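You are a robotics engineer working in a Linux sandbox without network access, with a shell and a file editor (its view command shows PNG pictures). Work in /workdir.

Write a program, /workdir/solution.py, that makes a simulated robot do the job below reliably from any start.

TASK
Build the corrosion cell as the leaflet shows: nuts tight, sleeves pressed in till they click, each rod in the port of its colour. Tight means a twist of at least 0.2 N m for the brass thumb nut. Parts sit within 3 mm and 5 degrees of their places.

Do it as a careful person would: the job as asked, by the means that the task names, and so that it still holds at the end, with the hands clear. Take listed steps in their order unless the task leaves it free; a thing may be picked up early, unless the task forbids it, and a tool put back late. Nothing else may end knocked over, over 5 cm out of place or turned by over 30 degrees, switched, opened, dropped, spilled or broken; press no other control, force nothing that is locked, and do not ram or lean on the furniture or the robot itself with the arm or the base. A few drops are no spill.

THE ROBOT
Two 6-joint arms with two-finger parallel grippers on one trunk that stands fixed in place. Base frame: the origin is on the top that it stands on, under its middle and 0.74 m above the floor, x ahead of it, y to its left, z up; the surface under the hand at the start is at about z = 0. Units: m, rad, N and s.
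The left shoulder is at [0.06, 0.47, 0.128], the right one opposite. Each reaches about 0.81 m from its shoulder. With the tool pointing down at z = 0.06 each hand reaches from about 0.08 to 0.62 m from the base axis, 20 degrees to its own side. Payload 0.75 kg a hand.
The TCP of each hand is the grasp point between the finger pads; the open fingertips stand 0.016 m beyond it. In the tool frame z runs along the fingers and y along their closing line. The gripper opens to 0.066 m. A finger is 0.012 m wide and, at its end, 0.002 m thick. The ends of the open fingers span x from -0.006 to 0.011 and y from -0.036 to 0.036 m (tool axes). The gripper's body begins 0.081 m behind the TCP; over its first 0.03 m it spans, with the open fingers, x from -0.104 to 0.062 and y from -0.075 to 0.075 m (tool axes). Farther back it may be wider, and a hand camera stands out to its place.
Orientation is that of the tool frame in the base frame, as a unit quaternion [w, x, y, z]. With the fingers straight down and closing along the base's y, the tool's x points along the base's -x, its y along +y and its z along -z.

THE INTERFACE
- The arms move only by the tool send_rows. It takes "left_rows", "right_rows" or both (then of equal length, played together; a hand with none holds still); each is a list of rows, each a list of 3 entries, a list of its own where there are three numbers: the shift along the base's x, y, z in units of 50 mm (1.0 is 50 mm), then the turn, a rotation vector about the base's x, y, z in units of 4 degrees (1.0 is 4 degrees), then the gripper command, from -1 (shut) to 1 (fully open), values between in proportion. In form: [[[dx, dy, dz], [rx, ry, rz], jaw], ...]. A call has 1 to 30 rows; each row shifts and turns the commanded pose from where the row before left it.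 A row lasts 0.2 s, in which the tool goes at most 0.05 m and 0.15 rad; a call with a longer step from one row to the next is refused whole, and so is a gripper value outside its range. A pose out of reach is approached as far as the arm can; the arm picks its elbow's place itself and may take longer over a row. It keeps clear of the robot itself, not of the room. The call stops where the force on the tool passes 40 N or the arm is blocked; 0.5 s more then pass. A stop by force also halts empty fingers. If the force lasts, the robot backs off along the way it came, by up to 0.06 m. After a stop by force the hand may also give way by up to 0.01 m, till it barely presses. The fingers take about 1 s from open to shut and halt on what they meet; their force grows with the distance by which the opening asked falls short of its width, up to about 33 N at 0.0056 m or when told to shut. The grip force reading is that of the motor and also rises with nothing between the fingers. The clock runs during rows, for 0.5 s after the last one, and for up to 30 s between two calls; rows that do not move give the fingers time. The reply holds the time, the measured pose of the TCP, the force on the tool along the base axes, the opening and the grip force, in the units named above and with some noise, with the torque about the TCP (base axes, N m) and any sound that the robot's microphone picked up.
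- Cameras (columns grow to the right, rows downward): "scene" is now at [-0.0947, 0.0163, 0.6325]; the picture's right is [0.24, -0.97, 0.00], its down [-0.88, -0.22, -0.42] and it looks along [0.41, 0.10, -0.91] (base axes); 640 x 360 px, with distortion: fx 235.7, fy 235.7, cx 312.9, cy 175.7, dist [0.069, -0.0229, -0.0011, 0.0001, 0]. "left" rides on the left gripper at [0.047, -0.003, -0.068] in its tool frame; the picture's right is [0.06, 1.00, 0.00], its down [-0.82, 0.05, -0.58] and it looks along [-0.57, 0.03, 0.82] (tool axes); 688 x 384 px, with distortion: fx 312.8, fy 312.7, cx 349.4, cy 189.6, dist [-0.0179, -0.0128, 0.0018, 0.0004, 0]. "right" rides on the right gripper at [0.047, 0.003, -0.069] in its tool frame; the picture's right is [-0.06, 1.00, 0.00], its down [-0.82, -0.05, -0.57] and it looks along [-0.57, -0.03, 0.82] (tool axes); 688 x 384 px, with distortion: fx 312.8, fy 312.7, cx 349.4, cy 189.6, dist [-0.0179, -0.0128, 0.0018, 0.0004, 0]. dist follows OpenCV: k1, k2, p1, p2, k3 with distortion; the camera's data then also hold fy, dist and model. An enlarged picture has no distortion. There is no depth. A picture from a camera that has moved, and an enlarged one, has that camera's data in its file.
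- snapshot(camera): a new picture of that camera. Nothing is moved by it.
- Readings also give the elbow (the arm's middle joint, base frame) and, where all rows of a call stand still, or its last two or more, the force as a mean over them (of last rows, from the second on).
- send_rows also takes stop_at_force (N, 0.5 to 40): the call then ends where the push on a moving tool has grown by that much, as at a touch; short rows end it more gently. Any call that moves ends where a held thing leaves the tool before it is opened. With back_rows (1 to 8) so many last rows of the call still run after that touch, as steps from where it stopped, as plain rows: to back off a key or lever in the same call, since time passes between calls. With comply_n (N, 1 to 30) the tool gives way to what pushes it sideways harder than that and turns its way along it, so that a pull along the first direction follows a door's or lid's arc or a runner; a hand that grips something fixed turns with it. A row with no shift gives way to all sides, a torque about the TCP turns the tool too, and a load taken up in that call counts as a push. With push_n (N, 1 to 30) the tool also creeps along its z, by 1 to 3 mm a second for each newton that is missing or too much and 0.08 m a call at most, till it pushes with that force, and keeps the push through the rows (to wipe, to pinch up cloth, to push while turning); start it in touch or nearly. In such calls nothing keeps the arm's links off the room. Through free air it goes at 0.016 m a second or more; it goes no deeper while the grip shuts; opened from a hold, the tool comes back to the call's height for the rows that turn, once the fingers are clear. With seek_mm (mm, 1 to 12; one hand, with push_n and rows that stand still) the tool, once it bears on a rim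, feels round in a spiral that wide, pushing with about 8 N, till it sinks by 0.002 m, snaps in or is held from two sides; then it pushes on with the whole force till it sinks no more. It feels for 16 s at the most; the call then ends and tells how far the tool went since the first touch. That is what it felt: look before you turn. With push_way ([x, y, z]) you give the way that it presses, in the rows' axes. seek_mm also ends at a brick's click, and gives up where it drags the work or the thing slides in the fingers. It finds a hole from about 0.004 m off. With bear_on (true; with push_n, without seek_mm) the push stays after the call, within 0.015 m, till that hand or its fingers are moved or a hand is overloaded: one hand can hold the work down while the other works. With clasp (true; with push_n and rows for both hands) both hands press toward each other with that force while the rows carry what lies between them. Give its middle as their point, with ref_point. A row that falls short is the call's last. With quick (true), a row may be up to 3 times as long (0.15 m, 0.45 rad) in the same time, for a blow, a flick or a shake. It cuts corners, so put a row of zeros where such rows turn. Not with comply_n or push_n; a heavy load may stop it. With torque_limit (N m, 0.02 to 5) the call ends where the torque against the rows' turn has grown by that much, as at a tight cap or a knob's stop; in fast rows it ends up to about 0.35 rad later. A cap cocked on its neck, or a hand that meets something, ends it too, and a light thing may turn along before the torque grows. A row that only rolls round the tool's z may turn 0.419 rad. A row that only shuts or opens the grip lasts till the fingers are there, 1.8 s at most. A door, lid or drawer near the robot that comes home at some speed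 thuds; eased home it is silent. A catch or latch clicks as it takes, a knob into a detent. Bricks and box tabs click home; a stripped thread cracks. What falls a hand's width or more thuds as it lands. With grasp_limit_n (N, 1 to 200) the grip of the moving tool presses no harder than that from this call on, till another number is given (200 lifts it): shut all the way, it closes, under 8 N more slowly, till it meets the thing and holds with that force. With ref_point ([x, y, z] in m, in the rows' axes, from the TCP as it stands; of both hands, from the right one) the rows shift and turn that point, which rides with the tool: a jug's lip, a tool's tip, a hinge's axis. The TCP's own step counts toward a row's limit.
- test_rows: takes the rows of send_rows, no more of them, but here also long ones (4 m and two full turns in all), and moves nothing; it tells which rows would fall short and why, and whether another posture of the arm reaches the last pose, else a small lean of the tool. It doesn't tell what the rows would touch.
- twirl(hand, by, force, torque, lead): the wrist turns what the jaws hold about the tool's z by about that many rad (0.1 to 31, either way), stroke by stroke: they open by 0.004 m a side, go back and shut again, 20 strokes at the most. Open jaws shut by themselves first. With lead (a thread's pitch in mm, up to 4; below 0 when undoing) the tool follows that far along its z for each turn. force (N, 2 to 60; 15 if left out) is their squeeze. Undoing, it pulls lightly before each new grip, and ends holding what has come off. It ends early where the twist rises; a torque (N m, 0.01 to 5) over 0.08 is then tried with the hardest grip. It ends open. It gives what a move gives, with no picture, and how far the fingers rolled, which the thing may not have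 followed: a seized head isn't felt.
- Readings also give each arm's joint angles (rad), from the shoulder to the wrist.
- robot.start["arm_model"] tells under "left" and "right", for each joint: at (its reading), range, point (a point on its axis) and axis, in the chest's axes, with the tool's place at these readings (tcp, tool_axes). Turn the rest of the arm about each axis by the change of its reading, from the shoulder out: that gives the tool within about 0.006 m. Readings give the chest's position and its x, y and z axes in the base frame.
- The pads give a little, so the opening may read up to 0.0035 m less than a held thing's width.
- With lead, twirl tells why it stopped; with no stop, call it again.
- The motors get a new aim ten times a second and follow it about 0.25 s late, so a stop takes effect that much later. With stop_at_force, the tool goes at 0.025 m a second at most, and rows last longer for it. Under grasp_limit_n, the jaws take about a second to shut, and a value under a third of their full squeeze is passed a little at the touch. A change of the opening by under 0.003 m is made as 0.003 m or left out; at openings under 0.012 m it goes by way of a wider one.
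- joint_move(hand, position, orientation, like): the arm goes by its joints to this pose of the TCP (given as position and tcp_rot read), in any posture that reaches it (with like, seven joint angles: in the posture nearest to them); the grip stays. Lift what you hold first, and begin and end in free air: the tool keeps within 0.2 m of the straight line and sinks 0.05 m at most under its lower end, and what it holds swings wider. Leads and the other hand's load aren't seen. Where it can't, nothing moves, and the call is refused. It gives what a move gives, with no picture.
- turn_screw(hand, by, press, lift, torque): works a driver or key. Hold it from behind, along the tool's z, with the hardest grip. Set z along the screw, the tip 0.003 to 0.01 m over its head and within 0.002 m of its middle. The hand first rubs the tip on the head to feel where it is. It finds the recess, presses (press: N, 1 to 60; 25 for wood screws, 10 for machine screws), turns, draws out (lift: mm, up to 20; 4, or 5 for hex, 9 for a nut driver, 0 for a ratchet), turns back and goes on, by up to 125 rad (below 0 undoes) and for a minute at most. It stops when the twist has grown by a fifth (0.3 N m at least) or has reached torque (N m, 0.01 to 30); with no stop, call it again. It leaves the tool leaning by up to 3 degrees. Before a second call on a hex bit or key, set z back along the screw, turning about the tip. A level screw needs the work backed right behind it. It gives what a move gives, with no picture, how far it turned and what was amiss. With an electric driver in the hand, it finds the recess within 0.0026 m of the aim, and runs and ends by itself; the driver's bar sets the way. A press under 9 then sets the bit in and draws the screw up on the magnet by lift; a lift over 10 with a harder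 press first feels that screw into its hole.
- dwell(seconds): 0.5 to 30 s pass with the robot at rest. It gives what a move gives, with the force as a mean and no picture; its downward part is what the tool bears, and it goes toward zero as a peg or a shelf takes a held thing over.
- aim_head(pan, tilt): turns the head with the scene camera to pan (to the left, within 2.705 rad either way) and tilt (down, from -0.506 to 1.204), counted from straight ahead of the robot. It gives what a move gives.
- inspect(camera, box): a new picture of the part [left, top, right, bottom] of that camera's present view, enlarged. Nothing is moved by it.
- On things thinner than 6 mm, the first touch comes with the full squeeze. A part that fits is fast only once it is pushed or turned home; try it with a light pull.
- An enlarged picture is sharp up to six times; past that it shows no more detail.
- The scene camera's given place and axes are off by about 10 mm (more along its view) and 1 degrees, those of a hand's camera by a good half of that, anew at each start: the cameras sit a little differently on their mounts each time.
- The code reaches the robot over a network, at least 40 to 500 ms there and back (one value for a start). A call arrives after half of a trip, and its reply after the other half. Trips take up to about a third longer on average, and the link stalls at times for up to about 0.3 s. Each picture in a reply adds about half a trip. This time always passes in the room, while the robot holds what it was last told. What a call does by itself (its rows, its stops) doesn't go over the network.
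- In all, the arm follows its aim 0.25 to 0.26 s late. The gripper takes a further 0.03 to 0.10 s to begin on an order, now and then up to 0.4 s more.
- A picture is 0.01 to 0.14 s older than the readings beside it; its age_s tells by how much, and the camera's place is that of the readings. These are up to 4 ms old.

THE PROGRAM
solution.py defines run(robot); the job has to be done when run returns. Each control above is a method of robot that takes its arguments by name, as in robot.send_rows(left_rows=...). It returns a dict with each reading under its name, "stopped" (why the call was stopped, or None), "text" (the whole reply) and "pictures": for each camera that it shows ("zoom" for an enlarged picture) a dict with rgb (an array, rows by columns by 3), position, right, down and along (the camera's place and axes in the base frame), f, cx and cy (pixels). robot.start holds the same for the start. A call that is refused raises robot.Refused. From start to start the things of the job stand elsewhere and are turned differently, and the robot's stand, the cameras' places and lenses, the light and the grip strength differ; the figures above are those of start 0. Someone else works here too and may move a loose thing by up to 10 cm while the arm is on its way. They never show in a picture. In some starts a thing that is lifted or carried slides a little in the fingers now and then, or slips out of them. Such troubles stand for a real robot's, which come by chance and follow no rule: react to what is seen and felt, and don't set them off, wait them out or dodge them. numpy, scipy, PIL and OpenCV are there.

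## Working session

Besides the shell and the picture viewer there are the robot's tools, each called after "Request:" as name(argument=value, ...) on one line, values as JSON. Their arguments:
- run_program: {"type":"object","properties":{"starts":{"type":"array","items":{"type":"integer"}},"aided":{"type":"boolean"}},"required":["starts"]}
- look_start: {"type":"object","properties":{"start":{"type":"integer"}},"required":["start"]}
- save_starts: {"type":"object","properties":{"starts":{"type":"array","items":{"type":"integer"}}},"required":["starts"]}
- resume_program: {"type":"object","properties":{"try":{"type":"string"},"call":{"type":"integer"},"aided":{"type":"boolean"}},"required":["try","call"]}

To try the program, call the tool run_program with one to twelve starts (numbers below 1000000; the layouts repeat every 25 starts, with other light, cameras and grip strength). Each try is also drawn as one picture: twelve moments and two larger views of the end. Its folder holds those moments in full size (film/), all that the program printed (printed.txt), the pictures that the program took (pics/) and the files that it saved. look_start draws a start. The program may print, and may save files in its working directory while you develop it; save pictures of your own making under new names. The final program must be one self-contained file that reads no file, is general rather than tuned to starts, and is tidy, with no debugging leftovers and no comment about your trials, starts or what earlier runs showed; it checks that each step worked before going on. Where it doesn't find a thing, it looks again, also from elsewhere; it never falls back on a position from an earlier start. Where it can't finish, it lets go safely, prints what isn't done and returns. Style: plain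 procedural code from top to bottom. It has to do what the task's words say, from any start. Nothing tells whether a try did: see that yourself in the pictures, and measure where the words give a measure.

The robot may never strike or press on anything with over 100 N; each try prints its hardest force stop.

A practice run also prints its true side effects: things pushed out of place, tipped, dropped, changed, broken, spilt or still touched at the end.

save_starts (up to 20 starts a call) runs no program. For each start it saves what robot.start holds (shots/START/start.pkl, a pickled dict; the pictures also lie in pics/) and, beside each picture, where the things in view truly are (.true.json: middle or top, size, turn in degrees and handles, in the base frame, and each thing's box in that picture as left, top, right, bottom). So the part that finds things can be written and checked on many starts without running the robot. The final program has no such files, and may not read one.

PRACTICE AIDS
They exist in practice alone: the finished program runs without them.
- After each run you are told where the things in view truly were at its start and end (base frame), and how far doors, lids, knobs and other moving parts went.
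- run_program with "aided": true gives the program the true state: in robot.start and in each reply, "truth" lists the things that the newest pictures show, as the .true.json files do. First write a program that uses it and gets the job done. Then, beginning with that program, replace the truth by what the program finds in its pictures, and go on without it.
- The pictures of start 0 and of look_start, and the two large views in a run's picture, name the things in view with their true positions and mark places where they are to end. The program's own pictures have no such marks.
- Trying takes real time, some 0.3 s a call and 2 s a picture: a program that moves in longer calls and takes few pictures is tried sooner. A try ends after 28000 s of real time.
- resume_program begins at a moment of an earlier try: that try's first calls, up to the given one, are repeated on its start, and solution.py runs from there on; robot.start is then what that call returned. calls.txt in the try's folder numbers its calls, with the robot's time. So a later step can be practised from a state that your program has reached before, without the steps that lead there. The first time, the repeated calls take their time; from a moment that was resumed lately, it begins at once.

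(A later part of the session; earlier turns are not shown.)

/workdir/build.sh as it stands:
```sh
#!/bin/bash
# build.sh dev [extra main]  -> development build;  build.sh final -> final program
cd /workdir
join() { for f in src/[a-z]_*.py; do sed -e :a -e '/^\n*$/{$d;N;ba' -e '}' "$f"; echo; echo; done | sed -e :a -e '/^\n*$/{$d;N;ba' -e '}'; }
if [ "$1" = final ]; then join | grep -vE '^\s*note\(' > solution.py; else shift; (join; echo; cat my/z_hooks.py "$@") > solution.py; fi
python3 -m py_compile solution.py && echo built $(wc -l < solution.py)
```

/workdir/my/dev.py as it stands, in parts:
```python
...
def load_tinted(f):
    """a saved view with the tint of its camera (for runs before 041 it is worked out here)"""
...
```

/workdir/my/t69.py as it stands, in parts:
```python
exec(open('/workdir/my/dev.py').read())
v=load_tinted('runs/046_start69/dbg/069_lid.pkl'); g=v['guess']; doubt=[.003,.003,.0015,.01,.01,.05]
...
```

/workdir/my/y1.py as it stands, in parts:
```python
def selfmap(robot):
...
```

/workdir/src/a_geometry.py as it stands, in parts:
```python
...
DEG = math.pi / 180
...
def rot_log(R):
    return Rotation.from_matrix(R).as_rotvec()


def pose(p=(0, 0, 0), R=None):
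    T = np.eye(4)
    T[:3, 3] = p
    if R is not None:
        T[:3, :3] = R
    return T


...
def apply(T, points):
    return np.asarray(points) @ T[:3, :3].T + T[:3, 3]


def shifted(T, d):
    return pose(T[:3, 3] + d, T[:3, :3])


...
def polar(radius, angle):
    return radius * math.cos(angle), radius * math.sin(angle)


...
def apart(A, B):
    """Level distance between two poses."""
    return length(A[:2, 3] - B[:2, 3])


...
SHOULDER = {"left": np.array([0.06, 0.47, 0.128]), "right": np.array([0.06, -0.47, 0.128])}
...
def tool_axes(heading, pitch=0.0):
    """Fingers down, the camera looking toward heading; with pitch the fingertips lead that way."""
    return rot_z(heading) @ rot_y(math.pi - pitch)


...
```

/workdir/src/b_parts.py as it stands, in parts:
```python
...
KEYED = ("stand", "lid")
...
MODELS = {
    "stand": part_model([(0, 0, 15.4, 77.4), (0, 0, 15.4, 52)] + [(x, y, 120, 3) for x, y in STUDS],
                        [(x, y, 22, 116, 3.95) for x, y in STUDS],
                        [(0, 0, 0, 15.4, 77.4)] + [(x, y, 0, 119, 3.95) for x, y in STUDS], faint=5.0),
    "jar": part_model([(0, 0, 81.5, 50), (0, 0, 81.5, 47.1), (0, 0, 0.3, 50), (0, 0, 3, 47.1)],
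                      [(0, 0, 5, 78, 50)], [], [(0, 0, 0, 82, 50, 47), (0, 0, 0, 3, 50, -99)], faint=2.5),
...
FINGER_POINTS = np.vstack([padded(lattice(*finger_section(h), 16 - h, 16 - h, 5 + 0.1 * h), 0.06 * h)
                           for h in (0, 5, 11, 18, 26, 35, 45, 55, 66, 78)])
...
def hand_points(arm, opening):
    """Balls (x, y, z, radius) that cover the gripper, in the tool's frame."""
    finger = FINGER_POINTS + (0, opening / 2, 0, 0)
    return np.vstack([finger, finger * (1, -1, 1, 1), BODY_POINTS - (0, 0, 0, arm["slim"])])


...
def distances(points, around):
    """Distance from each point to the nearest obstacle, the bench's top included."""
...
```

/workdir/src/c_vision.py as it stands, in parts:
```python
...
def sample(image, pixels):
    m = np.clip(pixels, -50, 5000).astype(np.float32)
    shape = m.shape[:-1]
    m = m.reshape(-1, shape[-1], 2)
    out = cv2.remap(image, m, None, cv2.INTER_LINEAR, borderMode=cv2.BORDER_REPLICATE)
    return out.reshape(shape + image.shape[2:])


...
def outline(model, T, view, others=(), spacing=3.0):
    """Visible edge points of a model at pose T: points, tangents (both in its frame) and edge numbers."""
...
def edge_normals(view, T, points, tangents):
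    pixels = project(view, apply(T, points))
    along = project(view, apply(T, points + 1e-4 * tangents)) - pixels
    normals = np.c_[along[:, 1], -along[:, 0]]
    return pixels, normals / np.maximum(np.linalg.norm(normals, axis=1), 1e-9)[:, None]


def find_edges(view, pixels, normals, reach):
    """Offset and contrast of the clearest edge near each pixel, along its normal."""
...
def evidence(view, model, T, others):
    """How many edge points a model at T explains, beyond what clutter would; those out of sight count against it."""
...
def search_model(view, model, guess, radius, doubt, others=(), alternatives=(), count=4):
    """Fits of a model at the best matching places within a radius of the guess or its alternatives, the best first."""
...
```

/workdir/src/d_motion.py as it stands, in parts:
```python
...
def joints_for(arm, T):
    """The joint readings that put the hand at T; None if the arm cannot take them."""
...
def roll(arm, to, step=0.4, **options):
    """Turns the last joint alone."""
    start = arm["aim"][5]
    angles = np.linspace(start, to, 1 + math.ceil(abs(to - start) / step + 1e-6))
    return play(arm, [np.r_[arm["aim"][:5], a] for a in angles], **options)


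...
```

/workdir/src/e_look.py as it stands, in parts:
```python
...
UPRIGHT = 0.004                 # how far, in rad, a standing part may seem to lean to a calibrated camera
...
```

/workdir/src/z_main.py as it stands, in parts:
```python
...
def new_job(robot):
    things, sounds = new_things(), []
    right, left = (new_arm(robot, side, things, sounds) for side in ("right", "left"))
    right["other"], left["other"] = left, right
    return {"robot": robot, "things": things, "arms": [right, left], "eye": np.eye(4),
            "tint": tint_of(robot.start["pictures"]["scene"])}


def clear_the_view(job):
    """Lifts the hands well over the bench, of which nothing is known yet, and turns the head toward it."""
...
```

```bash
cd /workdir && cat my/y1.py; ls runs | grep -E "^0(29|30)"; head -c 2500 runs/029_start1/log.txt; grep -h "would meet" runs/046_start64/log.txt | head -2 | cut -c1-250;  grep -B12 "would meet" runs/046_start64/log.txt | grep "PLAN\|measure" | cut -c1-200; ls runs/049_start90/dbg/*.pkl | wc -l; ls runs/*/dbg/*_jar.pkl | grep -v load | wc -l
```

```text
def selfmap(robot):
    job=new_job(robot); clear_the_view(job)
    for arm in job['arms']:
        side=arm['side']; sg=1 if side=='right' else -1
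        for b in ((0,60,100) if side=='right' else (-40,)):
          for pitch in ((0,15) if b==0 else (0,)):
            for rel in range(-180,180,30):
                at=lambda r,z:pose((*(SHOULDER[side][:2]+polar(r,b*DEG)),z),tool_axes((b+rel)*DEG+0.01,pitch*DEG))
                here=forward(side,arm['q']); up=at(0.25,0.1)
                mid=pose(up[:3,3],tool_axes((b+rel/2)*DEG,0))
                P=[here,mid,up]+[at(r,0.02) for r in np.arange(0.25,0.095,-0.01)]
                rows=[[((B[:3,3]-A[:3,3])/0.05).tolist(),(rot_log(B[:3,:3]@A[:3,:3].T)/(4*DEG)).tolist(),0.06] for A,B in zip(P,P[1:])]
                try: t=robot.rb.test_rows(**{side+'_rows':rows})['text']
                except robot.Refused as e: t='REFUSED %s'%e
                note(side,b,pitch,rel,t.replace('\n',' / ')[:330])
def state(arm,nut,tag,stopped):
    look(arm); r=arm['reply']; s=arm['side']
    note(tag,'stopped' if stopped else '-','q5 %.3f lag %.1f tq %.3f'%(arm['q'][5],(arm['aim'][5]-arm['q'][5])*1e3,r[s+'_ft_torque'][2]),arm['force'],(hand_at(arm)[:3,3]-on_nut(nut,0,0)[:3,3])*1e3,'%.4f'%arm['width'],tru('nut',nut['pose']),tru('lid',nut['pose']@pose(-nut['seat'][:3,3]*(1,1,0)@nut['seat'][:3,:3])))
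def nuts(robot):
    job=load_state('/workdir/runs/028_start1/states/349.pkl',robot); ns=[t for t in job['things'] if t['kind']=='nut']
    for nut in ns:
        arm,(low,high)=surround_nut(job,nut)
        for k in range(5):
            regrip(arm,nut,low,200); a=arm['q'][5]
            st=roll(arm,high,0.3,torque_limit=0.1); state(arm,nut,'snug',st)
            set_nut_height(job['things'],nut,nut_height(nut)-(arm['q'][5]-a)*LEAD)
            if st: break
        leave_nut(arm)
    for nut in ns:
        arm,(low,high)=surround_nut(job,nut)
        for limit in (0.2,0.22,0.22,0.25,0.28,0.32):
            for k in range(3):
                regrip(arm,nut,-0.4,200)
                st=roll(arm,0.4,0.08,torque_limit=limit); state(arm,nut,'limit %.2f'%limit,st)
                if st or limit>0.23: break
            if not st: break
        leave_nut(arm)
def _run(robot):
    try: (nuts if robot.start['clock']>1 else selfmap)(robot)
    except Trouble as t: note('TROUBLE',t)
029_start1
030_start1
[8|15|14] right 0 0 -180 right hand would fall short: row 2, 3, 4, 5, 6, 7, 8, 9, 10, 11, 12, 13, 14, 15, 16, 17, 18 (row 2: joint 6 at its end (1 is at the shoulder); short by 0.001 m and 0.07 rad; no clear posture reaches the last pose from here)
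[8|15|14] right 0 0 -150 right hand would fall short: row 12, 13, 14, 15, 16, 17, 18 (row 12: the arm would meet the robot's body; short by 0.004 m and 0.0 rad; no clear posture reaches the last pose from here)
[8|15|15] right 0 0 -120 right hand would fall short: row 11, 12, 13, 14, 15, 16, 17, 18 (row 11: the arm would meet the robot's body; short by 0.005 m and 0.0 rad; no clear posture reaches the last pose from here)
[8|15|15] right 0 0 -90 right hand would fall short: row 11, 12, 13, 14, 15, 16, 17, 18 (row 11: the arm would meet the robot's body; short by 0.004 m and 0.0 rad; no clear posture reaches the last pose from here)
[8|15|16] right 0 0 -60 right hand would fall short: row 11, 12, 13, 14, 15, 16, 17, 18 (row 11: the arm would meet the robot's body; short by 0.008 m and 0.0 rad; no clear posture reaches the last pose from here)
[8|15|17] right 0 0 -30 right hand would fall short: row 12, 13, 14, 15, 16, 17, 18 (row 12: the arm would meet the robot's body; short by 0.007 m and 0.0 rad; no clear posture reaches the last pose from here)
[8|15|17] right 0 0 0 right hand would fall short: row 15, 16, 17, 18 (row 15: the arm would meet the robot's body; short by 0.011 m and 0.0 rad; no clear posture reaches the last pose from here)
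[8|15|18] right 0 0 30 right hand would fall short: row 12, 13, 14, 15, 16, 17, 18 (row 12: the arm would meet the robot's body; short by 0.006 m and 0.0 rad; no clear posture reaches the last pose from here)
[8|15|18] right 0 0 60 right hand would fall short: row 11, 12, 13, 14, 15, 16, 17, 18 (row 11: the arm would meet the robot's body; short by 0.005 m and 0.0 rad; no clear posture reaches the last pose from here)
[8|15|19] right 0 0 90 right hand would fall short: row 11, 12, 13, 14, 15, 16, 17, 18 (row 11: the arm would meet the robot's body; short by 0.004 m and 0.0 rad; no clear posture reaches the last pose from here)
[8|15|19] right 0 0 120 right hand would fall short: row 11, 12, 13, 14, 15, 16, 17, 18 (row 11: the arm would meet the robot's body; short by 0.005 m and 0.0 rad; no clear posture reaches the last pose from here)
[8|15|20] right 0 0 150 right hand would fall short: row 12, 13, 14, 15, 16, 17, 18 (row 12: the arm would meet the robot's body; short by 0.0[569|1044|1789]    > send_rows F [0.4, 0.5, 4.9] w 0.035 | right hand out of reach, approached as far as the arm can: row 4 (row 4: the arm would meet the robot's body; short by 0.006 m and 0.0 rad)
[570|1044|1790]    > send_rows F [0.5, 1.1, 4.4] w 0.035 | right hand out of reach, approached as far as the arm can: row 1 (row 1: the arm would meet the robot's body; short by 0.011 m and 0.017 rad)
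[563|1033|1774] measure lid #92 (392.7 -66.1 93.9 | tilt -0.0 -0.2 yaw 86.0) 0.98 was (392.6 -66.0 94.0 | tilt 0.0 0.0 yaw 86.0) 
[564|1033|1775] measure sleeve #93 (371.3 -91.5 95.8 | tilt -0.0 -0.1 yaw -19.0) 0.91 was (371.5 -91.4 94.9 | tilt 0.0 0.0 yaw -19.0) 
[564|1033|1775] PLAN sleeve right [ 50. -15.] 4.502830523588874 0
[567|1038|1784] measure sleeve #95 (137.5 -374.9 -0.2 | tilt -0.0 -0.1 yaw 0.0) 0.96 was (142.6 -379.4 0.0 | tilt 0.0 0.0 yaw 0.0) 
[575|1050|1795] PLAN sleeve right [ 50. -15.] 5.040055531987386 0
[580|1054|1803] measure sleeve #97 (137.6 -374.9 0.1 | tilt -0.0 -0.1 yaw 0.0) 0.96 was (137.5 -374.9 -0.2 | tilt 0.0 0.0 yaw 0.0) 
219
290
```

```bash
cd /workdir && cat > my/y9.py <<'E'
def _run(robot):
    job=new_job(robot); clear_the_view(job); out=[]
    for arm in job['arms']:
        side=arm['side']; sg=1 if side=='right' else -1
        for b in ((-20,50,100) if side=='right' else (-50,)):
         for z in ((0.015,0.05,0.11) if b==50 else (0.015,)):
          for pitch in (-50,-35,-20,-10,0,15,35):
            for rel in range(-165,180,15):
                at=lambda r,z:pose((*(SHOULDER[side][:2]+polar(r,b*DEG)),z),tool_axes((b+rel)*DEG+0.01,pitch*DEG))
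                here=arm['command']; up=at(0.28,0.1)
                mid=pose(up[:3,3],tool_axes((b+rel/2)*DEG,0))
                rs=np.arange(0.28,0.065,-0.008)
                P=[here,mid,up]+[at(r,z) for r in rs]
                rows=[[((B[:3,3]-A[:3,3])/0.05).tolist(),(rot_log(B[:3,:3]@A[:3,:3].T)/(4*DEG)).tolist(),0.06] for A,B in zip(P,P[1:])]
                try: t=robot.rb.test_rows(**{side+'_rows':rows})['text']
                except robot.Refused as e: t='REFUSED %s'%e
                out.append((side,b,z,pitch,rel,t))
    _pk.dump(out,open('selfmap.pkl','wb'))
E
./build.sh dev my/y9.py
```

```text
built 2487
```

Request:
run_program(starts=[1], aided=true)

```text
start 1: the program ran to its end; ended at 477 s after 974 calls; force stops 0; side effects: none; picture: runs/050_start1/film.png
truly, at the start (base frame, m): cell stand middle [0.174, -0.001, 0.06], turned -103.0 degrees; glass jar middle [0.088, 0.167, 0.041], turned -83.0 degrees; orange rim gasket middle [0.25, 0.191, 0.006], turned -68.0 degrees; white cell lid middle [0.233, 0.389, 0.014], turned 152.0 degrees; green specimen rod middle [0.293, -0.315, 0.077], turned -86.0 degrees; purple gas tube middle [0.299, -0.407, 0.068], turned -86.0 degrees; red graphite rod middle [0.285, -0.177, 0.068], turned -86.0 degrees; red graphite rod middle [0.296, -0.361, 0.068], turned -86.0 degrees; blue reference electrode middle [0.29, -0.269, 0.068], turned -86.0 degrees; yellow temperature probe middle [0.287, -0.223, 0.068], turned -86.0 degrees; brass thumb nut middle [0.062, -0.158, 0.008], turned -109.0 degrees; brass thumb nut middle [0.225, -0.471, 0.008], turned -143.0 degrees; brass thumb nut middle [0.128, -0.179, 0.008], turned 120.0 degrees; black port sleeve middle [0.109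, -0.322, 0.012], turned 56.0 degrees; black port sleeve middle [0.316, -0.041, 0.012], turned -126.0 degrees; black port sleeve middle [0.152, -0.13, 0.012], turned -1.0 degrees
truly, at the end (base frame, m): cell stand middle [0.174, -0.001, 0.06], turned -103.0 degrees; glass jar middle [0.088, 0.167, 0.041], turned -83.0 degrees; orange rim gasket middle [0.25, 0.191, 0.006], turned -68.0 degrees; white cell lid middle [0.233, 0.389, 0.014], turned 152.0 degrees; green specimen rod middle [0.293, -0.315, 0.077], turned -86.0 degrees; purple gas tube middle [0.299, -0.407, 0.068], turned -86.0 degrees; red graphite rod middle [0.285, -0.177, 0.068], turned -86.0 degrees; red graphite rod middle [0.296, -0.361, 0.068], turned -86.0 degrees; blue reference electrode middle [0.29, -0.269, 0.068], turned -86.0 degrees; yellow temperature probe middle [0.287, -0.223, 0.068], turned -86.0 degrees; brass thumb nut middle [0.062, -0.158, 0.008], turned -109.0 degrees; brass thumb nut middle [0.225, -0.471, 0.008], turned -143.0 degrees; brass thumb nut middle [0.128, -0.179, 0.008], turned 120.0 degrees; black port sleeve middle [0.109, -0.322, 0.012], turned 56.0 degrees; black port sleeve middle [0.316, -0.041, 0.012], turned -126.0 degrees; black port sleeve middle [0.152, -0.13, 0.012], turned -1.0 degrees
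calls 8 clock 16 real 528
```

```bash
cd /workdir && cat > my/t70.py <<'E'
exec(open('/workdir/my/dev.py').read())
import re
D=pickle.load(open('runs/050_start1/selfmap.pkl','rb')); rs=np.arange(0.28,0.065,-0.008)
tab={}
for side,b,z,pitch,rel,t in D:
    m=re.search(r'\(row (\d+): (.*?); short by ([\d.]+) m',t)
    if not m: r,why=0.066,'-'
    else:
        k=int(m[1])-3; why='B' if "robot's body" in m[2] else 'j'+m[2][6] if 'joint' in m[2] else '?'
        r=rs[k]+float(m[3]) if k>0 else np.nan
    # model
    mr=0.066
    for x in np.arange(0.28,0.066,-0.001):
        T=pose((*(SHOULDER[side][:2]+polar(x,b*DEG)),z),tool_axes((b+rel)*DEG+0.01,pitch*DEG))
        if joints_for(dict(side=side,base=np.eye(4),offsets=np.zeros(6)),T) is None: mr=x; break
    tab.setdefault((side,b,z,pitch),[]).append((rel,r,why,mr))
pickle.dump(tab,open('my/selftab.pkl','wb'))
print('rel',list(range(0,180,15)))
for k,v in tab.items():
    if k[1] in(50,): print(k[2:],' '.join('%3.0f%s/%3.0f'%(r*1e3,w[-1],mr*1e3) for rel,r,w,mr in v if rel>=0))
print(set(re.sub(r'[\d.]+','',re.search(r'\(row (\d+): (.*?);',t)[2]) for *_,t in D if '(row' in t))
E
python3 my/t70.py
```

```text
rel [0, 15, 30, 45, 60, 75, 90, 105, 120, 135, 150, 165]
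(0.015, -50) 112B/ 74 109B/ 75 120B/ 81 134B/106 147B/135 157B/162 169B/184 188B/197 207B/216 227B/247 234B/280 265B/280
(0.015, -35) 114B/ 95 114B/ 95 124B/108 139B/133 151B/157 164B/176 175B/189 191B/197 207B/213 218B/229 235B/258 268B/280
(0.015, -20) 119B/116 117B/116 129B/135 147B/157 163B/175 173B/187 175B/190 192B/198 200B/207 197B/205 225B/214 250B/224
(0.015, -10) 127B/131 128B/130 142B/152 159B/172 172B/186 177B/192 175B/189 190B/197 193B/201 183B/196 172B/183 192B/187
(0.015, 0) 137B/152 139B/152 153B/167 169B/185 179B/194 180B/195 175B/187 177B/195 180B/194 175B/184 163B/166 165B/152
(0.015, 15) 198B/207 196B/205 188B/198 182B/201 195B/204 196B/197 184B/190 175B/189 173B/180 163B/163 147B/142 133B/124
(0.015, 35) 215?/280 215B/275 204B/256 214B/227 213B/212 199B/195 186B/188 171B/175 159B/155 148B/131 135B/106 122B/280
(0.05, -50) 129B/ 74 130B/ 75 141B/ 81 149B/106 154B/135 157B/162 166B/184 180B/197 205B/216 214B/238 238B/280 272B/280
(0.05, -35) 127B/ 95 129B/ 95 139B/108 148B/133 152B/157 161B/176 168B/189 174B/197 188B/213 195B/217 235B/242 267B/261
(0.05, -20) 126B/116 126B/116 137B/135 145B/157 158B/175 167B/187 169B/190 174B/198 182B/207 182B/205 173B/193 194B/202
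(0.05, -10) 124B/131 124B/130 134B/152 150B/172 164B/186 170B/192 170B/189 173B/197 179B/201 174B/196 164B/180 152B/162
(0.05, 0) 128B/144 129B/144 141B/167 158B/185 170B/194 174B/195 170B/187 172B/195 173B/194 167B/184 155B/166 141B/143
(0.05, 15) 140B/184 143B/181 158B/188 174B/201 181B/204 179B/197 171B/190 169B/189 167B/180 158B/163 145B/142 131B/123
(0.05, 35) 214B/280 209B/260 198B/240 194B/217 194B/212 183B/195 170B/188 167B/175 159B/155 148B/131 142B/106 133B/275
(0.11, -50)  76B/ 66  86B/ 66  92B/ 66  99B/ 66 105B/ 75 108B/120 115B/161 128B/195 145B/216 160B/224 178B/247 223B/279
(0.11, -35)  77B/ 66  86B/ 66  92B/ 66  98B/ 66 104B/ 96 103B/134 113B/169 121B/197 135B/213 143B/217 140B/208 176B/204
(0.11, -20)  76B/ 66  85B/ 66  91B/ 66  97B/ 87 103B/119 105B/150 106B/178 110B/198 116B/207 119B/205 113B/193 143B/170
(0.11, -10)  66-/ 66  83B/ 66  91B/ 66  98B/ 66 101B/ 66 103B/ 66 103B/ 66 104B/ 66 102B/ 66 102B/ 66  95B/ 66 113B/ 66
(0.11, 0)  66-/ 66  81B/ 66  91B/ 66  99B/ 66 102B/ 66 102B/ 66 102B/ 66 101B/ 66  97B/ 66  90B/ 66  81B/ 66  66-/ 66
(0.11, 15)  66-/164  79B/166  91B/188  98B/201 104B/204 109B/197 107B/179 106B/154 100B/124  90B/ 94  81B/ 71  66-/ 72
(0.11, 35) 119?/212 125B/203 136B/209 134B/217 121B/212 108B/195 107B/167 105B/131 106B/ 93  97B/ 66  85B/ 66  77B/214
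{"the arm would meet the robot's body", "the arm can't take that pose from this posture", 'joint  at its end ( is at the shoulder)'}
```

```bash
cd /workdir && cat > my/t71.py <<'E'
exec(open('/workdir/my/dev.py').read())
tab=pickle.load(open('my/selftab.pkl','rb'))
arm=dict(slim=0.0); balls=hand_points(arm,0.035); nf=2*len(FINGER_POINTS)
def gaps(side,b,z,pitch,rel,r):
    T=pose((*(SHOULDER[side][:2]+polar(r,b*DEG)),z),tool_axes((b+rel)*DEG+0.01,pitch*DEG))
    P=apply(T,balls[:,:3]); x,y=SHOULDER[side][:2]
    plate=distances(P,(np.array([(x,y,0,0.02,0.112,-1)]),[]))-balls[:,3]; base=distances(P,(np.array([(x,y,0,0.16,0.062,-1)]),[]))-balls[:,3]
    return plate[:nf].min(),base[:nf].min(),plate[nf:].min(),base[nf:].min()
for k,v in tab.items():
    if k[1]==50 and k[2]<0.1: print(k[2:],' '.join(('%2.0f/%2.0f/%2.0f'%tuple(np.array(gaps(*k,rel,r))[[0,1,3]]*1e3) if w=='B' else '   -    ') for rel,r,w,mr in v if rel>=0))
for k,v in tab.items():
    if k[2]==0.015 and k[3] in(-20,0): print(k,' '.join('%3.0f'%(r*1e3) for rel,r,w,mr in v))
E
python3 my/t71.py
```

```text
(0.015, -50) -10/34/58 -10/26/54 -10/34/63 -4/46/66  8/57/57 16/61/44 20/63/36 26/73/40 28/75/41 36/84/52 40/89/27 76/125/26
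(0.015, -35) -9/38/35 -9/33/35 -9/39/45  2/51/54 11/54/46 22/60/40 27/67/37 33/76/43 38/77/45 40/80/53 53/96/36 89/134/44
(0.015, -20) -4/42/15 -8/34/14 -4/35/29  8/44/43 20/54/42 29/63/39 28/67/34 38/77/44 42/74/45 38/66/44 61/95/37 88/127/42
(0.015, -10)  5/39/ 8 -0/32/11  7/36/30 18/46/42 27/57/41 31/65/37 29/67/34 39/75/44 40/71/45 33/58/35 28/51/-1 51/79/-1
(0.015, 0) 13/37/ 3  9/31/ 8 15/36/30 24/48/40 31/59/39 32/66/37 29/67/34 29/63/34 32/62/41 30/58/32 25/52/ 1 34/63/-9
(0.015, 15) 54/82/45 47/72/48 37/57/51 30/50/35 40/69/44 44/82/49 37/76/43 30/65/38 30/64/47 24/60/33 15/52/ 7  8/49/-12
(0.015, 35)    -     35/76/15 25/60/23 33/73/48 40/83/52 41/84/52 38/78/48 28/69/48 20/65/54 13/61/46  4/54/33 -4/46/22
(0.05, -50) 19/51/75 18/47/75 21/55/84 24/61/79 27/64/63 30/61/44 35/60/33 40/65/32 50/73/39 49/72/39 62/93/30 94/132/33
(0.05, -35) 18/51/48 17/48/50 19/54/60 23/60/62 25/55/46 33/57/37 38/60/30 41/59/27 48/59/26 52/57/30 76/96/36 104/133/43
(0.05, -20) 17/49/22 16/42/23 18/42/37 20/42/42 29/49/37 38/57/33 40/61/28 43/59/27 49/56/27 51/51/30 48/44/-7 68/72/-13
(0.05, -10) 16/36/ 5 15/28/ 7 16/28/22 23/37/34 34/49/33 40/58/30 41/62/29 43/58/27 48/57/31 47/49/28 43/43/-8 38/40/-37
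(0.05, 0) 17/29/-6 15/22/-2 19/24/18 31/37/30 40/50/30 43/60/31 41/62/29 42/58/29 44/55/34 42/50/25 35/44/-6 27/40/-25
(0.05, 15) 29/26/-13 27/20/-4 35/27/22 44/42/27 48/55/30 47/65/32 41/63/30 40/59/33 38/58/42 32/55/31 24/51/10 18/47/-4
(0.05, 35) 67/84/29 61/70/27 55/54/30 53/53/28 53/64/33 47/69/36 39/62/33 38/65/44 31/65/54 23/61/52 22/61/47 19/56/41
('right', -20, 0.015, -20) 260 233 194 203 199 188 176 171 160 143 130 119 122 136 151 167 175 179 195 204 199 229 255
('right', -20, 0.015, 0) 159 154 171 180 181 177 179 183 178 164 150 137 142 155 172 181 182 176 179 182 175 162 164
('right', 50, 0.015, -20) 257 233 191 200 198 186 175 171 160 144 130 119 117 129 147 163 173 175 192 200 197 225 250
('right', 50, 0.015, 0) 159 150 168 179 180 176 177 181 176 164 149 137 139 153 169 179 180 175 177 180 175 163 165
('right', 100, 0.015, -20) 253 223 198 201 192 184 172 161 145 129 117 119 130 144 159 171 179 188 nan nan nan nan nan
('right', 100, 0.015, 0) 162 163 174 186 190 189 188 178 167 163 168 168 166 164 175 185 188 188 nan nan nan nan nan
('left', -50, 0.015, -20) 248 223 198 200 191 174 173 162 146 129 117 120 131 145 160 171 175 188 198 200 192 235 258
('left', -50, 0.015, 0) 163 163 176 180 178 175 180 178 167 151 138 138 150 165 176 180 177 175 180 178 167 149 160
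```

```bash
cd /workdir && cat > my/t72.py <<'E'
exec(open('/workdir/my/dev.py').read())
import re,random
def note(*a): pass
random.seed(1); rng=np.random.default_rng(0)
def coherent(view,model,T,others):
    points,tangents,numbers=outline(model,T,view,others)
    pixels,normals=edge_normals(view,T,points,tangents)
    return points,numbers,pixels,normals
def shares(view,model,T,others):
    points,tangents,numbers=outline(model,T,view,others)
    if len(points)<12: return 0,0,0,0
    pixels,normals=edge_normals(view,T,points,tangents)
    out=[]
    for d in (0,7,-7):
        o,c=find_edges(view,pixels+normals*d,normals,2.0); out.append((o,c))
    noise=np.median(np.r_[out[1][1],out[2][1]])
    met=lambda o,c,th:((abs(o)<1)&(c>th)).mean()
    return met(*out[0],2.0),(met(*out[1],2.0)+met(*out[2],2.0))/2,noise,met(*out[0],max(2,2.2*noise))
R=[]
for f in sorted(glob.glob('runs/0[3-4]*/dbg/*[0-9]_jar.pkl')):
    if int(f[5:8])<38: continue
    v=load_tinted(f); T=v['T']; others=v['others']; model=MODELS['jar']
    if 'guess' not in v: v['guess']=T
    doubt=[0.003,0.003,0.0015,UPRIGHT,UPRIGHT,0]
    T,share,_=search_model(v,model,v['guess'],0.012,doubt,others)[0]
    real=(share,*shares(v,model,T,others),evidence(v,model,T,others))
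    a=rng.uniform(0,6.3); g=shifted(T,(*polar(rng.uniform(0.03,0.1),a),0))
    F,fs,_=search_model(v,model,g,0.012,doubt,others)[0]
    false=(fs,*shares(v,model,F,others),evidence(v,model,F,others))
    R.append((f,T[2,3],real,false))
pickle.dump(R,open('my/t72.pkl','wb'))
E
time python3 my/t72.py; python3 - <<'E'
import pickle,numpy as np
np.set_printoptions(precision=2,suppress=True,linewidth=200)
R=pickle.load(open('/workdir/my/t72.pkl','rb')); print(len(R))
bad=[r for r in R if '049_start90' in r[0]]; R=[r for r in R if '049_start90' not in r[0]]
A=np.array([r[2] for r in R]); B=np.array([r[3] for r in R])
for n,X in(('real',A),('false',B)):
    print(n); print(np.percentile(np.c_[X,X[:,1]-X[:,2]],[0,2,5,25,50,75,95,98,100],axis=0))
for r in bad: print(r[0][-12:],np.array(r[2]))
for r in sorted(R,key=lambda r:r[2][4])[:12]: print(r[0][5:],'%.3f'%r[1],np.array(r[2]))
for r in sorted(R,key=lambda r:-r[3][4])[:8]: print('F',r[0][5:],'%.3f'%r[1],np.array(r[3]))
E
```

```text
214
real
[[   0.11    0.11    0.08    1.2     0.05 -155.92    0.03]
 [   0.46    0.46    0.19    1.38    0.25  -69.42    0.1 ]
 [   0.49    0.48    0.21    1.5     0.31  -64.04    0.13]
 [   0.55    0.55    0.26    1.83    0.39  -42.97    0.23]
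 [   0.6     0.6     0.32    2.28    0.45  -32.51    0.29]
 [   0.66    0.67    0.39    2.67    0.49  -18.73    0.34]
 [   0.79    0.79    0.48    3.53    0.61    1.16    0.43]
 [   0.82    0.82    0.5     3.99    0.65   16.8     0.5 ]
 [   0.83    0.83    0.54    4.46    0.72   25.37    0.58]]
false
[[   0.      0.      0.      0.      0.   -190.17   -0.03]
 [   0.11    0.11    0.06    0.99    0.03 -166.82   -0.  ]
 [   0.13    0.12    0.09    1.03    0.04 -151.33    0.  ]
 [   0.17    0.18    0.13    1.25    0.07 -123.95    0.03]
 [   0.27    0.27    0.2     1.57    0.1  -110.34    0.05]
 [   0.37    0.37    0.3     2.01    0.14  -97.96    0.07]
 [   0.48    0.48    0.4     2.61    0.22  -85.51    0.12]
 [   0.51    0.51    0.44    2.84    0.26  -75.72    0.15]
 [   0.54    0.55    0.47    3.07    0.31    0.      0.25]]
/043_jar.pkl [   0.44    0.42    0.39    2.43    0.06 -125.72]
/044_jar.pkl [   0.47    0.47    0.38    2.33    0.04 -114.62]
/045_jar.pkl [   0.42    0.41    0.37    2.29    0.04 -124.03]
/046_jar.pkl [   0.5     0.49    0.41    2.52    0.05 -106.67]
/047_jar.pkl [   0.43    0.42    0.37    2.29    0.04 -125.75]
/048_jar.pkl [   0.41    0.42    0.4     2.41    0.06 -117.4 ]
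/049_jar.pkl [   0.42    0.42    0.39    2.35    0.06 -128.41]
/050_jar.pkl [   0.47    0.47    0.4     2.55    0.11 -100.97]
/056_jar.pkl [  0.53   0.54   0.46   3.12   0.2  -90.32]
038_start27/dbg/015_jar.pkl 0.000 [   0.29    0.29    0.26    1.86    0.05 -137.31]
038_start27/dbg/016_jar.pkl 0.001 [   0.34    0.33    0.28    1.86    0.05 -128.47]
046_start64/dbg/015_jar.pkl 0.000 [   0.11    0.11    0.08    1.2     0.06 -155.92]
038_start30/dbg/016_jar.pkl -0.002 [  0.62   0.6    0.5    3.92   0.23 -60.22]
046_start69/dbg/024_jar.pkl 0.009 [  0.6    0.6    0.5    4.45   0.25 -56.25]
049_start81/dbg/015_jar.pkl -0.001 [  0.61   0.62   0.47   3.24   0.27 -36.75]
038_start30/dbg/015_jar.pkl -0.001 [  0.64   0.65   0.48   3.7    0.27 -36.76]
049_start83/dbg/016_jar.pkl 0.000 [  0.52   0.52   0.4    2.92   0.27 -67.24]
046_start80/dbg/016_jar.pkl -0.001 [  0.59   0.59   0.49   3.51   0.29 -68.22]
046_start69/dbg/015_jar.pkl -0.000 [  0.57   0.56   0.45   3.03   0.31 -34.36]
039_start2/dbg/020_jar.pkl 0.000 [  0.55   0.53   0.42   2.84   0.31 -67.92]
038_start28/dbg/014_jar.pkl -0.001 [  0.59   0.59   0.34   2.54   0.31 -62.85]
F 038_start34/dbg/022_jar.pkl 0.008 [  0.5    0.48   0.23   2.07   0.31 -82.12]
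F 039_start12/dbg/029_jar.pkl -0.001 [  0.37   0.36   0.23   1.73   0.31 -89.13]
F 049_start88/dbg/022_jar.pkl 0.008 [  0.42   0.42   0.3    1.97   0.27 -85.56]
F 039_start17/dbg/027_jar.pkl 0.007 [  0.31   0.3    0.23   1.57   0.26 -90.94]
F 038_start25/dbg/022_jar.pkl 0.007 [  0.3    0.3    0.21   1.26   0.26 -92.18]
F 046_start76/dbg/022_jar.pkl 0.008 [  0.51   0.5    0.35   2.22   0.26 -75.48]
F 039_start12/dbg/024_jar.pkl 0.001 [  0.33   0.33   0.2    1.6    0.23 -93.51]
F 040_start62/dbg/033_jar.pkl 0.001 [   0.27    0.27    0.13    1.25    0.23 -102.91]
real	1m32.471s
user	1m27.119s
sys	0m1.429s
```

```bash
cd /workdir && cat > my/t73.py <<'E'
exec(open('/workdir/my/dev.py').read())
def note(*a): pass
rng=np.random.default_rng(0)
R=[]
for f in sorted(glob.glob('runs/0[3-4]*/dbg/*[0-9]_jar.pkl')):
    if int(f[5:8])<38: continue
    v=load_tinted(f); T=v['T']; others=v['others']; model=MODELS['jar']
    doubt=[0.003,0.003,0.0015,UPRIGHT,UPRIGHT,0]
    Fs=[]
    for k in range(3):
        a=rng.uniform(0,6.3); g=shifted(T,(*polar(rng.uniform(0.025,0.1),a),0))
        F,fs,_=search_model(v,model,g,0.012,doubt,others)[0]
        if apart(F,T)>0.005: Fs.append((F,fs))
    R.append((f,T,Fs))
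pickle.dump(R,open('my/t73.pkl','wb'))
E
python3 my/t73.py; cat > my/t74.py <<'E'
exec(open('/workdir/my/dev.py').read())
R=pickle.load(open('my/t73.pkl','rb')); model=MODELS['jar']
def metric(view,T,others,win,k):
    points,tangents,numbers=outline(model,T,view,others)
    if len(points)<12: return 0
    pixels,normals=edge_normals(view,T,points,tangents)
    t=np.arange(-24,25)
    prof=sample(view['rgb'],pixels[:,None]+normals[:,None]*t[:,None]).mean(2)
    prof=cv2.blur(np.log(prof+15),(1,win))
    slope=abs(prof[:,2:]-prof[:,:-2])
    return (slope[:,22:25].max(1)>k*np.median(slope)).mean()
S=[(1,4),(5,4),(5,5),(9,4),(9,5),(9,6),(15,5),(15,7)]
A,B,N,bad,NB=[],[],[],[],[]
for f,T,Fs in R:
    v=load_tinted(f); m=[metric(v,T,v['others'],*s) for s in S]
    if '049_start90' in f or '038_start27/dbg/01' in f or '046_start64/dbg/015' in f: bad.append((f,m))
    else: A.append(m); N.append(f)
    for F,fs in Fs:
        if fs>0.3: B.append([metric(v,F,v['others'],*s) for s in S]); NB.append((f,apart(F,T),T[2,3]))
A,B=np.array(A),np.array(B); print(S,len(A),len(B))
for X in(A,B): print(np.percentile(X,[0,2,5,25,50,75,95,98,100],axis=0))
for f,m in bad: print(f[5:],np.array(m))
for i in np.argsort(A[:,4])[:6]: print(N[i],A[i])
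for i in np.argsort(-B[:,4])[:10]: print('F',NB[i],B[i])
E
python3 my/t74.py
```

```text
[(1, 4), (5, 4), (5, 5), (9, 4), (9, 5), (9, 6), (15, 5), (15, 7)] 200 294
[[0.36 0.39 0.32 0.34 0.31 0.26 0.27 0.12]
 [0.4  0.45 0.36 0.4  0.34 0.3  0.31 0.17]
 [0.44 0.47 0.4  0.45 0.38 0.31 0.34 0.21]
 [0.51 0.56 0.48 0.55 0.47 0.4  0.44 0.32]
 [0.58 0.61 0.54 0.61 0.53 0.47 0.51 0.37]
 [0.63 0.66 0.59 0.66 0.58 0.54 0.57 0.45]
 [0.71 0.73 0.67 0.74 0.68 0.6  0.65 0.53]
 [0.74 0.79 0.7  0.77 0.7  0.62 0.68 0.56]
 [0.77 0.82 0.76 0.85 0.75 0.67 0.73 0.6 ]]
[[0.02 0.   0.   0.   0.   0.   0.   0.  ]
 [0.04 0.03 0.01 0.03 0.   0.   0.   0.  ]
 [0.05 0.06 0.04 0.05 0.01 0.   0.   0.  ]
 [0.1  0.12 0.09 0.12 0.08 0.06 0.07 0.02]
 [0.15 0.19 0.14 0.18 0.13 0.1  0.13 0.08]
 [0.22 0.25 0.2  0.24 0.19 0.16 0.2  0.13]
 [0.38 0.41 0.37 0.39 0.34 0.31 0.32 0.25]
 [0.43 0.44 0.39 0.47 0.41 0.37 0.37 0.3 ]
 [0.58 0.62 0.62 0.69 0.46 0.42 0.54 0.46]]
038_start27/dbg/015_jar.pkl [0.13 0.21 0.16 0.2  0.13 0.1  0.14 0.08]
038_start27/dbg/016_jar.pkl [0.11 0.16 0.12 0.17 0.13 0.11 0.15 0.05]
038_start27/dbg/018_jar.pkl [0.53 0.65 0.59 0.67 0.59 0.53 0.58 0.46]
038_start27/dbg/019_jar.pkl [0.51 0.59 0.49 0.57 0.51 0.45 0.53 0.36]
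046_start64/dbg/015_jar.pkl [0.12 0.17 0.15 0.19 0.16 0.15 0.18 0.16]
049_start90/dbg/043_jar.pkl [0.11 0.14 0.12 0.14 0.11 0.09 0.11 0.08]
049_start90/dbg/044_jar.pkl [0.07 0.07 0.05 0.06 0.04 0.03 0.03 0.02]
049_start90/dbg/045_jar.pkl [0.1  0.13 0.1  0.14 0.12 0.11 0.16 0.11]
049_start90/dbg/046_jar.pkl [0.09 0.12 0.11 0.14 0.12 0.11 0.16 0.14]
049_start90/dbg/047_jar.pkl [0.08 0.09 0.08 0.13 0.11 0.1  0.14 0.13]
049_start90/dbg/048_jar.pkl [0.12 0.15 0.11 0.15 0.13 0.12 0.19 0.18]
049_start90/dbg/049_jar.pkl [0.1  0.15 0.12 0.16 0.14 0.12 0.16 0.11]
049_start90/dbg/050_jar.pkl [0.21 0.25 0.22 0.26 0.23 0.21 0.25 0.19]
049_start90/dbg/056_jar.pkl [0.26 0.27 0.21 0.22 0.14 0.09 0.14 0.08]
runs/038_start30/dbg/016_jar.pkl [0.36 0.4  0.32 0.39 0.31 0.26 0.31 0.2 ]
runs/046_start66/dbg/016_jar.pkl [0.46 0.44 0.33 0.39 0.31 0.27 0.27 0.23]
runs/038_start61/dbg/022_jar.pkl [0.48 0.39 0.36 0.34 0.33 0.28 0.29 0.17]
runs/040_start63/dbg/022_jar.pkl [0.48 0.45 0.36 0.41 0.34 0.3  0.34 0.28]
runs/046_start78/dbg/022_jar.pkl [0.49 0.47 0.39 0.38 0.35 0.32 0.35 0.27]
runs/039_start17/dbg/019_jar.pkl [0.46 0.46 0.38 0.46 0.35 0.31 0.37 0.28]
F ('runs/040_start51/dbg/022_jar.pkl', 0.10315218911675024, np.float64(0.008351741404093978)) [0.54 0.62 0.62 0.69 0.46 0.42 0.54 0.46]
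F ('runs/049_start92/dbg/022_jar.pkl', 0.09880859226994466, np.float64(0.00846806730232851)) [0.37 0.47 0.42 0.48 0.44 0.4  0.38 0.32]
F ('runs/038_start30/dbg/016_jar.pkl', 0.09439868748758244, np.float64(-0.000727333468407435)) [0.39 0.43 0.37 0.45 0.42 0.39 0.46 0.37]
F ('runs/049_start88/dbg/022_jar.pkl', 0.09594819890966991, np.float64(0.00850987868040937)) [0.37 0.41 0.39 0.48 0.42 0.37 0.33 0.28]
F ('runs/038_start34/dbg/022_jar.pkl', 0.06484182845619929, np.float64(0.007711081767308182)) [0.37 0.43 0.4  0.46 0.42 0.38 0.33 0.3 ]
F ('runs/039_start12/dbg/035_jar.pkl', 0.08270832606448278, np.float64(0.008629006540142932)) [0.38 0.45 0.39 0.46 0.42 0.35 0.28 0.2 ]
F ('runs/039_start28/dbg/015_jar.pkl', 0.07334686743924088, np.float64(-0.0008283886333581806)) [0.13 0.27 0.26 0.41 0.41 0.39 0.22 0.14]
F ('runs/038_start30/dbg/016_jar.pkl', 0.1075975008293859, np.float64(-0.000727333468407435)) [0.42 0.42 0.39 0.41 0.39 0.37 0.42 0.36]
F ('runs/039_start18/dbg/016_jar.pkl', 0.0931956565588327, np.float64(-0.00025034979666870114)) [0.47 0.51 0.44 0.47 0.38 0.31 0.37 0.21]
F ('runs/040_start60/dbg/016_jar.pkl', 0.09708148588648334, np.float64(-6.202845084805997e-05)) [0.41 0.43 0.39 0.43 0.38 0.35 0.35 0.25]
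```

```bash
cd /workdir && cat > my/t75.py <<'E'
exec(open('/workdir/my/dev.py').read())
import re,random
def metric(view,model,T,others,win=5,k=4):
    points,tangents,numbers=outline(model,T,view,others)
    if len(points)<12: return 0
    pixels,normals=edge_normals(view,T,points,tangents)
    t=np.arange(-24,25)
    prof=sample(view['rgb'],pixels[:,None]+normals[:,None]*t[:,None]).mean(2)
    prof=cv2.blur(np.log(prof+15),(1,win))
    slope=abs(prof[:,2:]-prof[:,:-2])
    return (slope[:,22:25].max(1)>k*np.median(slope)).mean()
random.seed(0)
for kind in ('nut','sleeve','gasket','lid','rod','stand'):
    fs=[f for f in sorted(glob.glob('runs/04[069]*/dbg/[0-9][0-9][0-9]_%s.pkl'%kind))]; random.shuffle(fs); A=[]; N=[]
    for f in fs[:130]:
        v=load_tinted(f); model=MODELS[kind]; others=v['others']; g=v['guess']
        if kind in('nut','sleeve','gasket') and g[2,3]>0.05: continue
        lean=0.02 if 'rod' in kind else 0.01 if kind=='lid' else UPRIGHT
        doubt=[0.003,0.003,0.0015,lean,lean,0.05 if kind in KEYED else 0]
        T,s,_=search_model(v,model,g,0.012,doubt,others)[0]; m=metric(v,model,T,others)
        w=dict(v,rgb=np.ascontiguousarray(np.roll(v['rgb'],v['rgb'].shape[1]//2,1)))
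        F,sf,_=search_model(w,model,g,0.012,doubt,others)[0]; mf=metric(w,model,F,others)
        A.append((s,m,sf,mf)); N.append(f)
    A=np.array(A); print(kind,len(A)); print(np.percentile(A,[0,2,5,50,95,98,100],axis=0).T)
    print('  low real',[(N[i][5:],A[i,:2]) for i in np.argsort(A[:,0])[:3]]); print('  high false',[(N[i][5:],A[i,2:]) for i in np.argsort(-A[:,2])[:3]],flush=True)
E
time python3 my/t75.py
```

```text
nut 85
[[0.68 0.7  0.71 0.8  0.86 0.89 0.96]
 [0.81 0.81 0.83 0.9  0.96 0.98 0.99]
 [0.03 0.05 0.05 0.1  0.25 0.26 0.3 ]
 [0.09 0.1  0.12 0.24 0.34 0.37 0.41]]
  low real [('046_start76/dbg/039_nut.pkl', array([0.68, 0.84])), ('040_start63/dbg/040_nut.pkl', array([0.69, 0.87])), ('040_start63/dbg/153_nut.pkl', array([0.7 , 0.89]))]
  high false [('040_start58/dbg/049_nut.pkl', array([0.3 , 0.25])), ('040_start51/dbg/059_nut.pkl', array([0.26, 0.3 ])), ('049_start81/dbg/059_nut.pkl', array([0.26, 0.16]))]
sleeve 90
[[0.01 0.74 0.86 0.94 0.97 0.97 0.98]
 [0.09 0.88 0.92 0.98 1.   1.   1.  ]
 [0.04 0.07 0.09 0.14 0.22 0.25 0.31]
 [0.1  0.15 0.18 0.28 0.38 0.4  0.48]]
  low real [('046_start75/dbg/089_sleeve.pkl', array([0.01, 0.09])), ('049_start86/dbg/079_sleeve.pkl', array([0.43, 0.84])), ('046_start79/dbg/101_sleeve.pkl', array([0.83, 0.97]))]
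  high false [('040_start58/dbg/121_sleeve.pkl', array([0.31, 0.12])), ('040_start51/dbg/122_sleeve.pkl', array([0.26, 0.19])), ('049_start81/dbg/107_sleeve.pkl', array([0.25, 0.26]))]
gasket 72
[[0.74 0.76 0.79 0.9  0.96 0.97 0.98]
 [0.83 0.86 0.87 0.97 1.   1.   1.  ]
 [0.04 0.08 0.11 0.16 0.27 0.32 0.35]
 [0.1  0.15 0.22 0.32 0.39 0.43 0.47]]
  low real [('040_start55/dbg/025_gasket.pkl', array([0.74, 0.86])), ('049_start89/dbg/023_gasket.pkl', array([0.75, 1.  ])), ('046_start79/dbg/027_gasket.pkl', array([0.77, 0.9 ]))]
  high false [('049_start81/dbg/024_gasket.pkl', array([0.35, 0.1 ])), ('046_start80/dbg/024_gasket.pkl', array([0.34, 0.11])), ('049_start81/dbg/023_gasket.pkl', array([0.29, 0.31]))]
lid 130
[[0.05 0.89 0.92 0.99 1.   1.   1.  ]
 [0.13 0.95 0.97 1.   1.   1.   1.  ]
 [0.02 0.03 0.07 0.13 0.24 0.26 0.27]
 [0.09 0.14 0.2  0.32 0.45 0.49 0.52]]
  low real [('046_start79/dbg/035_lid.pkl', array([0.05, 0.13])), ('046_start76/dbg/043_lid.pkl', array([0.87, 1.  ])), ('049_start85/dbg/033_lid.pkl', array([0.89, 1.  ]))]
  high false [('049_start81/dbg/071_lid.pkl', array([0.27, 0.26])), ('040_start56/dbg/068_lid.pkl', array([0.27, 0.27])), ('046_start65/dbg/113_lid.pkl', array([0.27, 0.49]))]
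rod 130
[[0.59 0.74 0.8  0.91 0.96 0.97 0.98]
 [0.63 0.77 0.79 0.95 0.99 0.99 1.  ]
 [0.05 0.11 0.12 0.26 0.37 0.41 0.48]
 [0.2  0.23 0.27 0.48 0.64 0.66 0.7 ]]
  low real [('040_start60/dbg/221_rod.pkl', array([0.59, 0.63])), ('040_start60/dbg/201_rod.pkl', array([0.59, 0.92])), ('040_start55/dbg/175_rod.pkl', array([0.74, 0.76]))]
  high false [('049_start87/dbg/182_rod.pkl', array([0.48, 0.63])), ('046_start78/dbg/138_rod.pkl', array([0.42, 0.62])), ('046_start80/dbg/140_rod.pkl', array([0.42, 0.58]))]
stand 130
[[0.56 0.6  0.62 0.76 0.95 0.97 0.98]
 [0.68 0.69 0.7  0.81 0.96 0.97 0.98]
 [0.04 0.04 0.06 0.11 0.2  0.23 0.23]
 [0.12 0.14 0.16 0.25 0.36 0.38 0.41]]
  low real [('046_start79/dbg/034_stand.pkl', array([0.56, 0.71])), ('040_start55/dbg/030_stand.pkl', array([0.59, 0.71])), ('040_start51/dbg/029_stand.pkl', array([0.59, 0.7 ]))]
  high false [('040_start51/dbg/027_stand.pkl', array([0.23, 0.3 ])), ('046_start80/dbg/030_stand.pkl', array([0.23, 0.26])), ('046_start69/dbg/023_stand.pkl', array([0.23, 0.38]))]
real	5m27.926s
user	5m13.817s
sys	0m4.688s
```

```bash
cd /workdir && grep -h "measure nut" runs/03[89]*/log.txt runs/04*/log.txt | sed -E 's/.*#[0-9]+ \([-0-9.]+ [-0-9.]+ ([-0-9.]+) [^)]*\) ([0-9.]+) .*/\2 \1/' | sort -n | head -12 | tr '\n' ';'; echo; grep -h "measure nut" runs/03[89]*/log.txt runs/04*/log.txt | wc -l; grep -h "load nut" runs/04*/log.txt | awk '{print $5}' | sort -n | head -8 | tr '\n' ' '; echo;  grep -h "load jar" runs/04*/log.txt | awk '{print $5}' | sort -n | head -12 | tr '\n' ' '; grep -n "SURE" src/*.py | cut -c1-150
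```

```text
0.00 -0.3;0.49 113.9;0.52 113.0;0.52 113.8;0.54 0.6;0.56 -0.7;0.56 113.5;0.59 -1.7;0.59 14.6;0.62 11.5;0.62 111.7;0.64 111.5;
439
0.19 0.24 0.68 0.68 0.70 0.71 0.71 0.72 
0.47 0.48 0.48 0.51 0.51 0.51 0.51 0.51 0.52 0.53 0.53 0.53 src/f_find.py:5:SURE = {"jar": 0.45, "nut": 0.5}       # the share of a model's edges that has to be met, where it is not 0.7
src/f_find.py:132:        if share > SURE.get(kind, 0.7) and all(apart(T, P) > 0.75 * (model["radius"] + radius) for P, radius in taken):
src/g_handle.py:27:    if share < (0.3 if kind in SURE else 0.45) or "rod" in kind and not shows_colour(view, part, T):
src/g_handle.py:95:    if share < (0.3 if kind in SURE else 0.4):
```

```bash
cd /workdir && grep -h -B2 -A3 "#79 " runs/049_start86/log.txt | cut -c1-180; grep -h -B2 -A2 "#35 " runs/046_start79/log.txt | cut -c1-180; grep -h " measure " runs/04[069]*/log.txt | grep -v jar | sed -E 's/.*measure ([a-z ]+) #[0-9]+ \([^)]*\) ([0-9.]+) .*/\2 \1/' | sort -n | head -40 | tr '\n' ';'
```

```text
[497|1021|1666] measure sleeve #78 (386.5 -94.5 0.3 | tilt 3.5 -5.6 yaw -45.4) 0.93 was (386.4 -94.2 0.4 | tilt 3.8 -6.6 yaw -45.4) 
[501|1031|1672] closed in (0.4 -0.2 -0.3 | tilt 0.1 0.0 yaw 0.2)
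[502|1031|1673] measure sleeve #79 (386.6 -94.2 -0.0 | tilt 3.4 -5.6 yaw -45.4) 0.45 was (386.5 -94.5 0.3 | tilt 3.5 -5.6 yaw -45.4) 
[503|1033|1674] closed 0.0198 31.3
[505|1036|1679] load sleeve #80 0.97 [ 1.22 -2.22 -0.38 -0.02 -0.1   0.  ] (386.1 -96.0 45.1 | tilt -0.4 -0.5 yaw -45.6) 
[507|1042|1687] load sleeve #81 0.95 [ 0.03 -0.02 -0.03 -0.    0.   -0.  ] (280.8 -2.8 139.0 | tilt 0.4 0.8 yaw -108.6) 
[157|302|672] PLAN lid left [10.  0.] 0.8551437176680147 0
[159|305|675] measure stand #34 (247.0 -29.5 -0.1 | tilt 0.0 0.0 yaw -1.7) 0.55 was (247.3 -29.0 1.0 | tilt 0.0 0.0 yaw -1.7) 
[161|311|682] measure lid #35 (287.8 362.8 0.6 | tilt -0.1 0.1 yaw 131.8) 0.05 was (291.5 358.1 0.0 | tilt 0.0 0.0 yaw 132.6) 
[161|311|682] TROUBLE the lid is not where it was File "solution.py", line 1404, in locate
[163|315|684] STEP install_next ['lid'] 
0.01 sleeve;0.04 lid;0.05 lid;0.08 lid;0.09 gasket;0.13 gasket;0.19 lid;0.21 red rod;0.38 lid;0.40 sleeve;0.45 sleeve;0.49 nut;0.52 nut;0.52 nut;0.54 nut;0.54 purple rod;0.54 purple rod;0.55 purple rod;0.55 purple rod;0.55 stand;0.56 nut;0.56 nut;0.56 stand;0.57 purple rod;0.57 purple rod;0.58 stand;0.58 stand;0.59 nut;0.59 nut;0.59 stand;0.60 stand;0.60 stand;0.61 stand;0.61 stand;0.61 stand;0.62 nut;0.62 sleeve;0.62 stand;0.62 stand;0.62 stand;
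```

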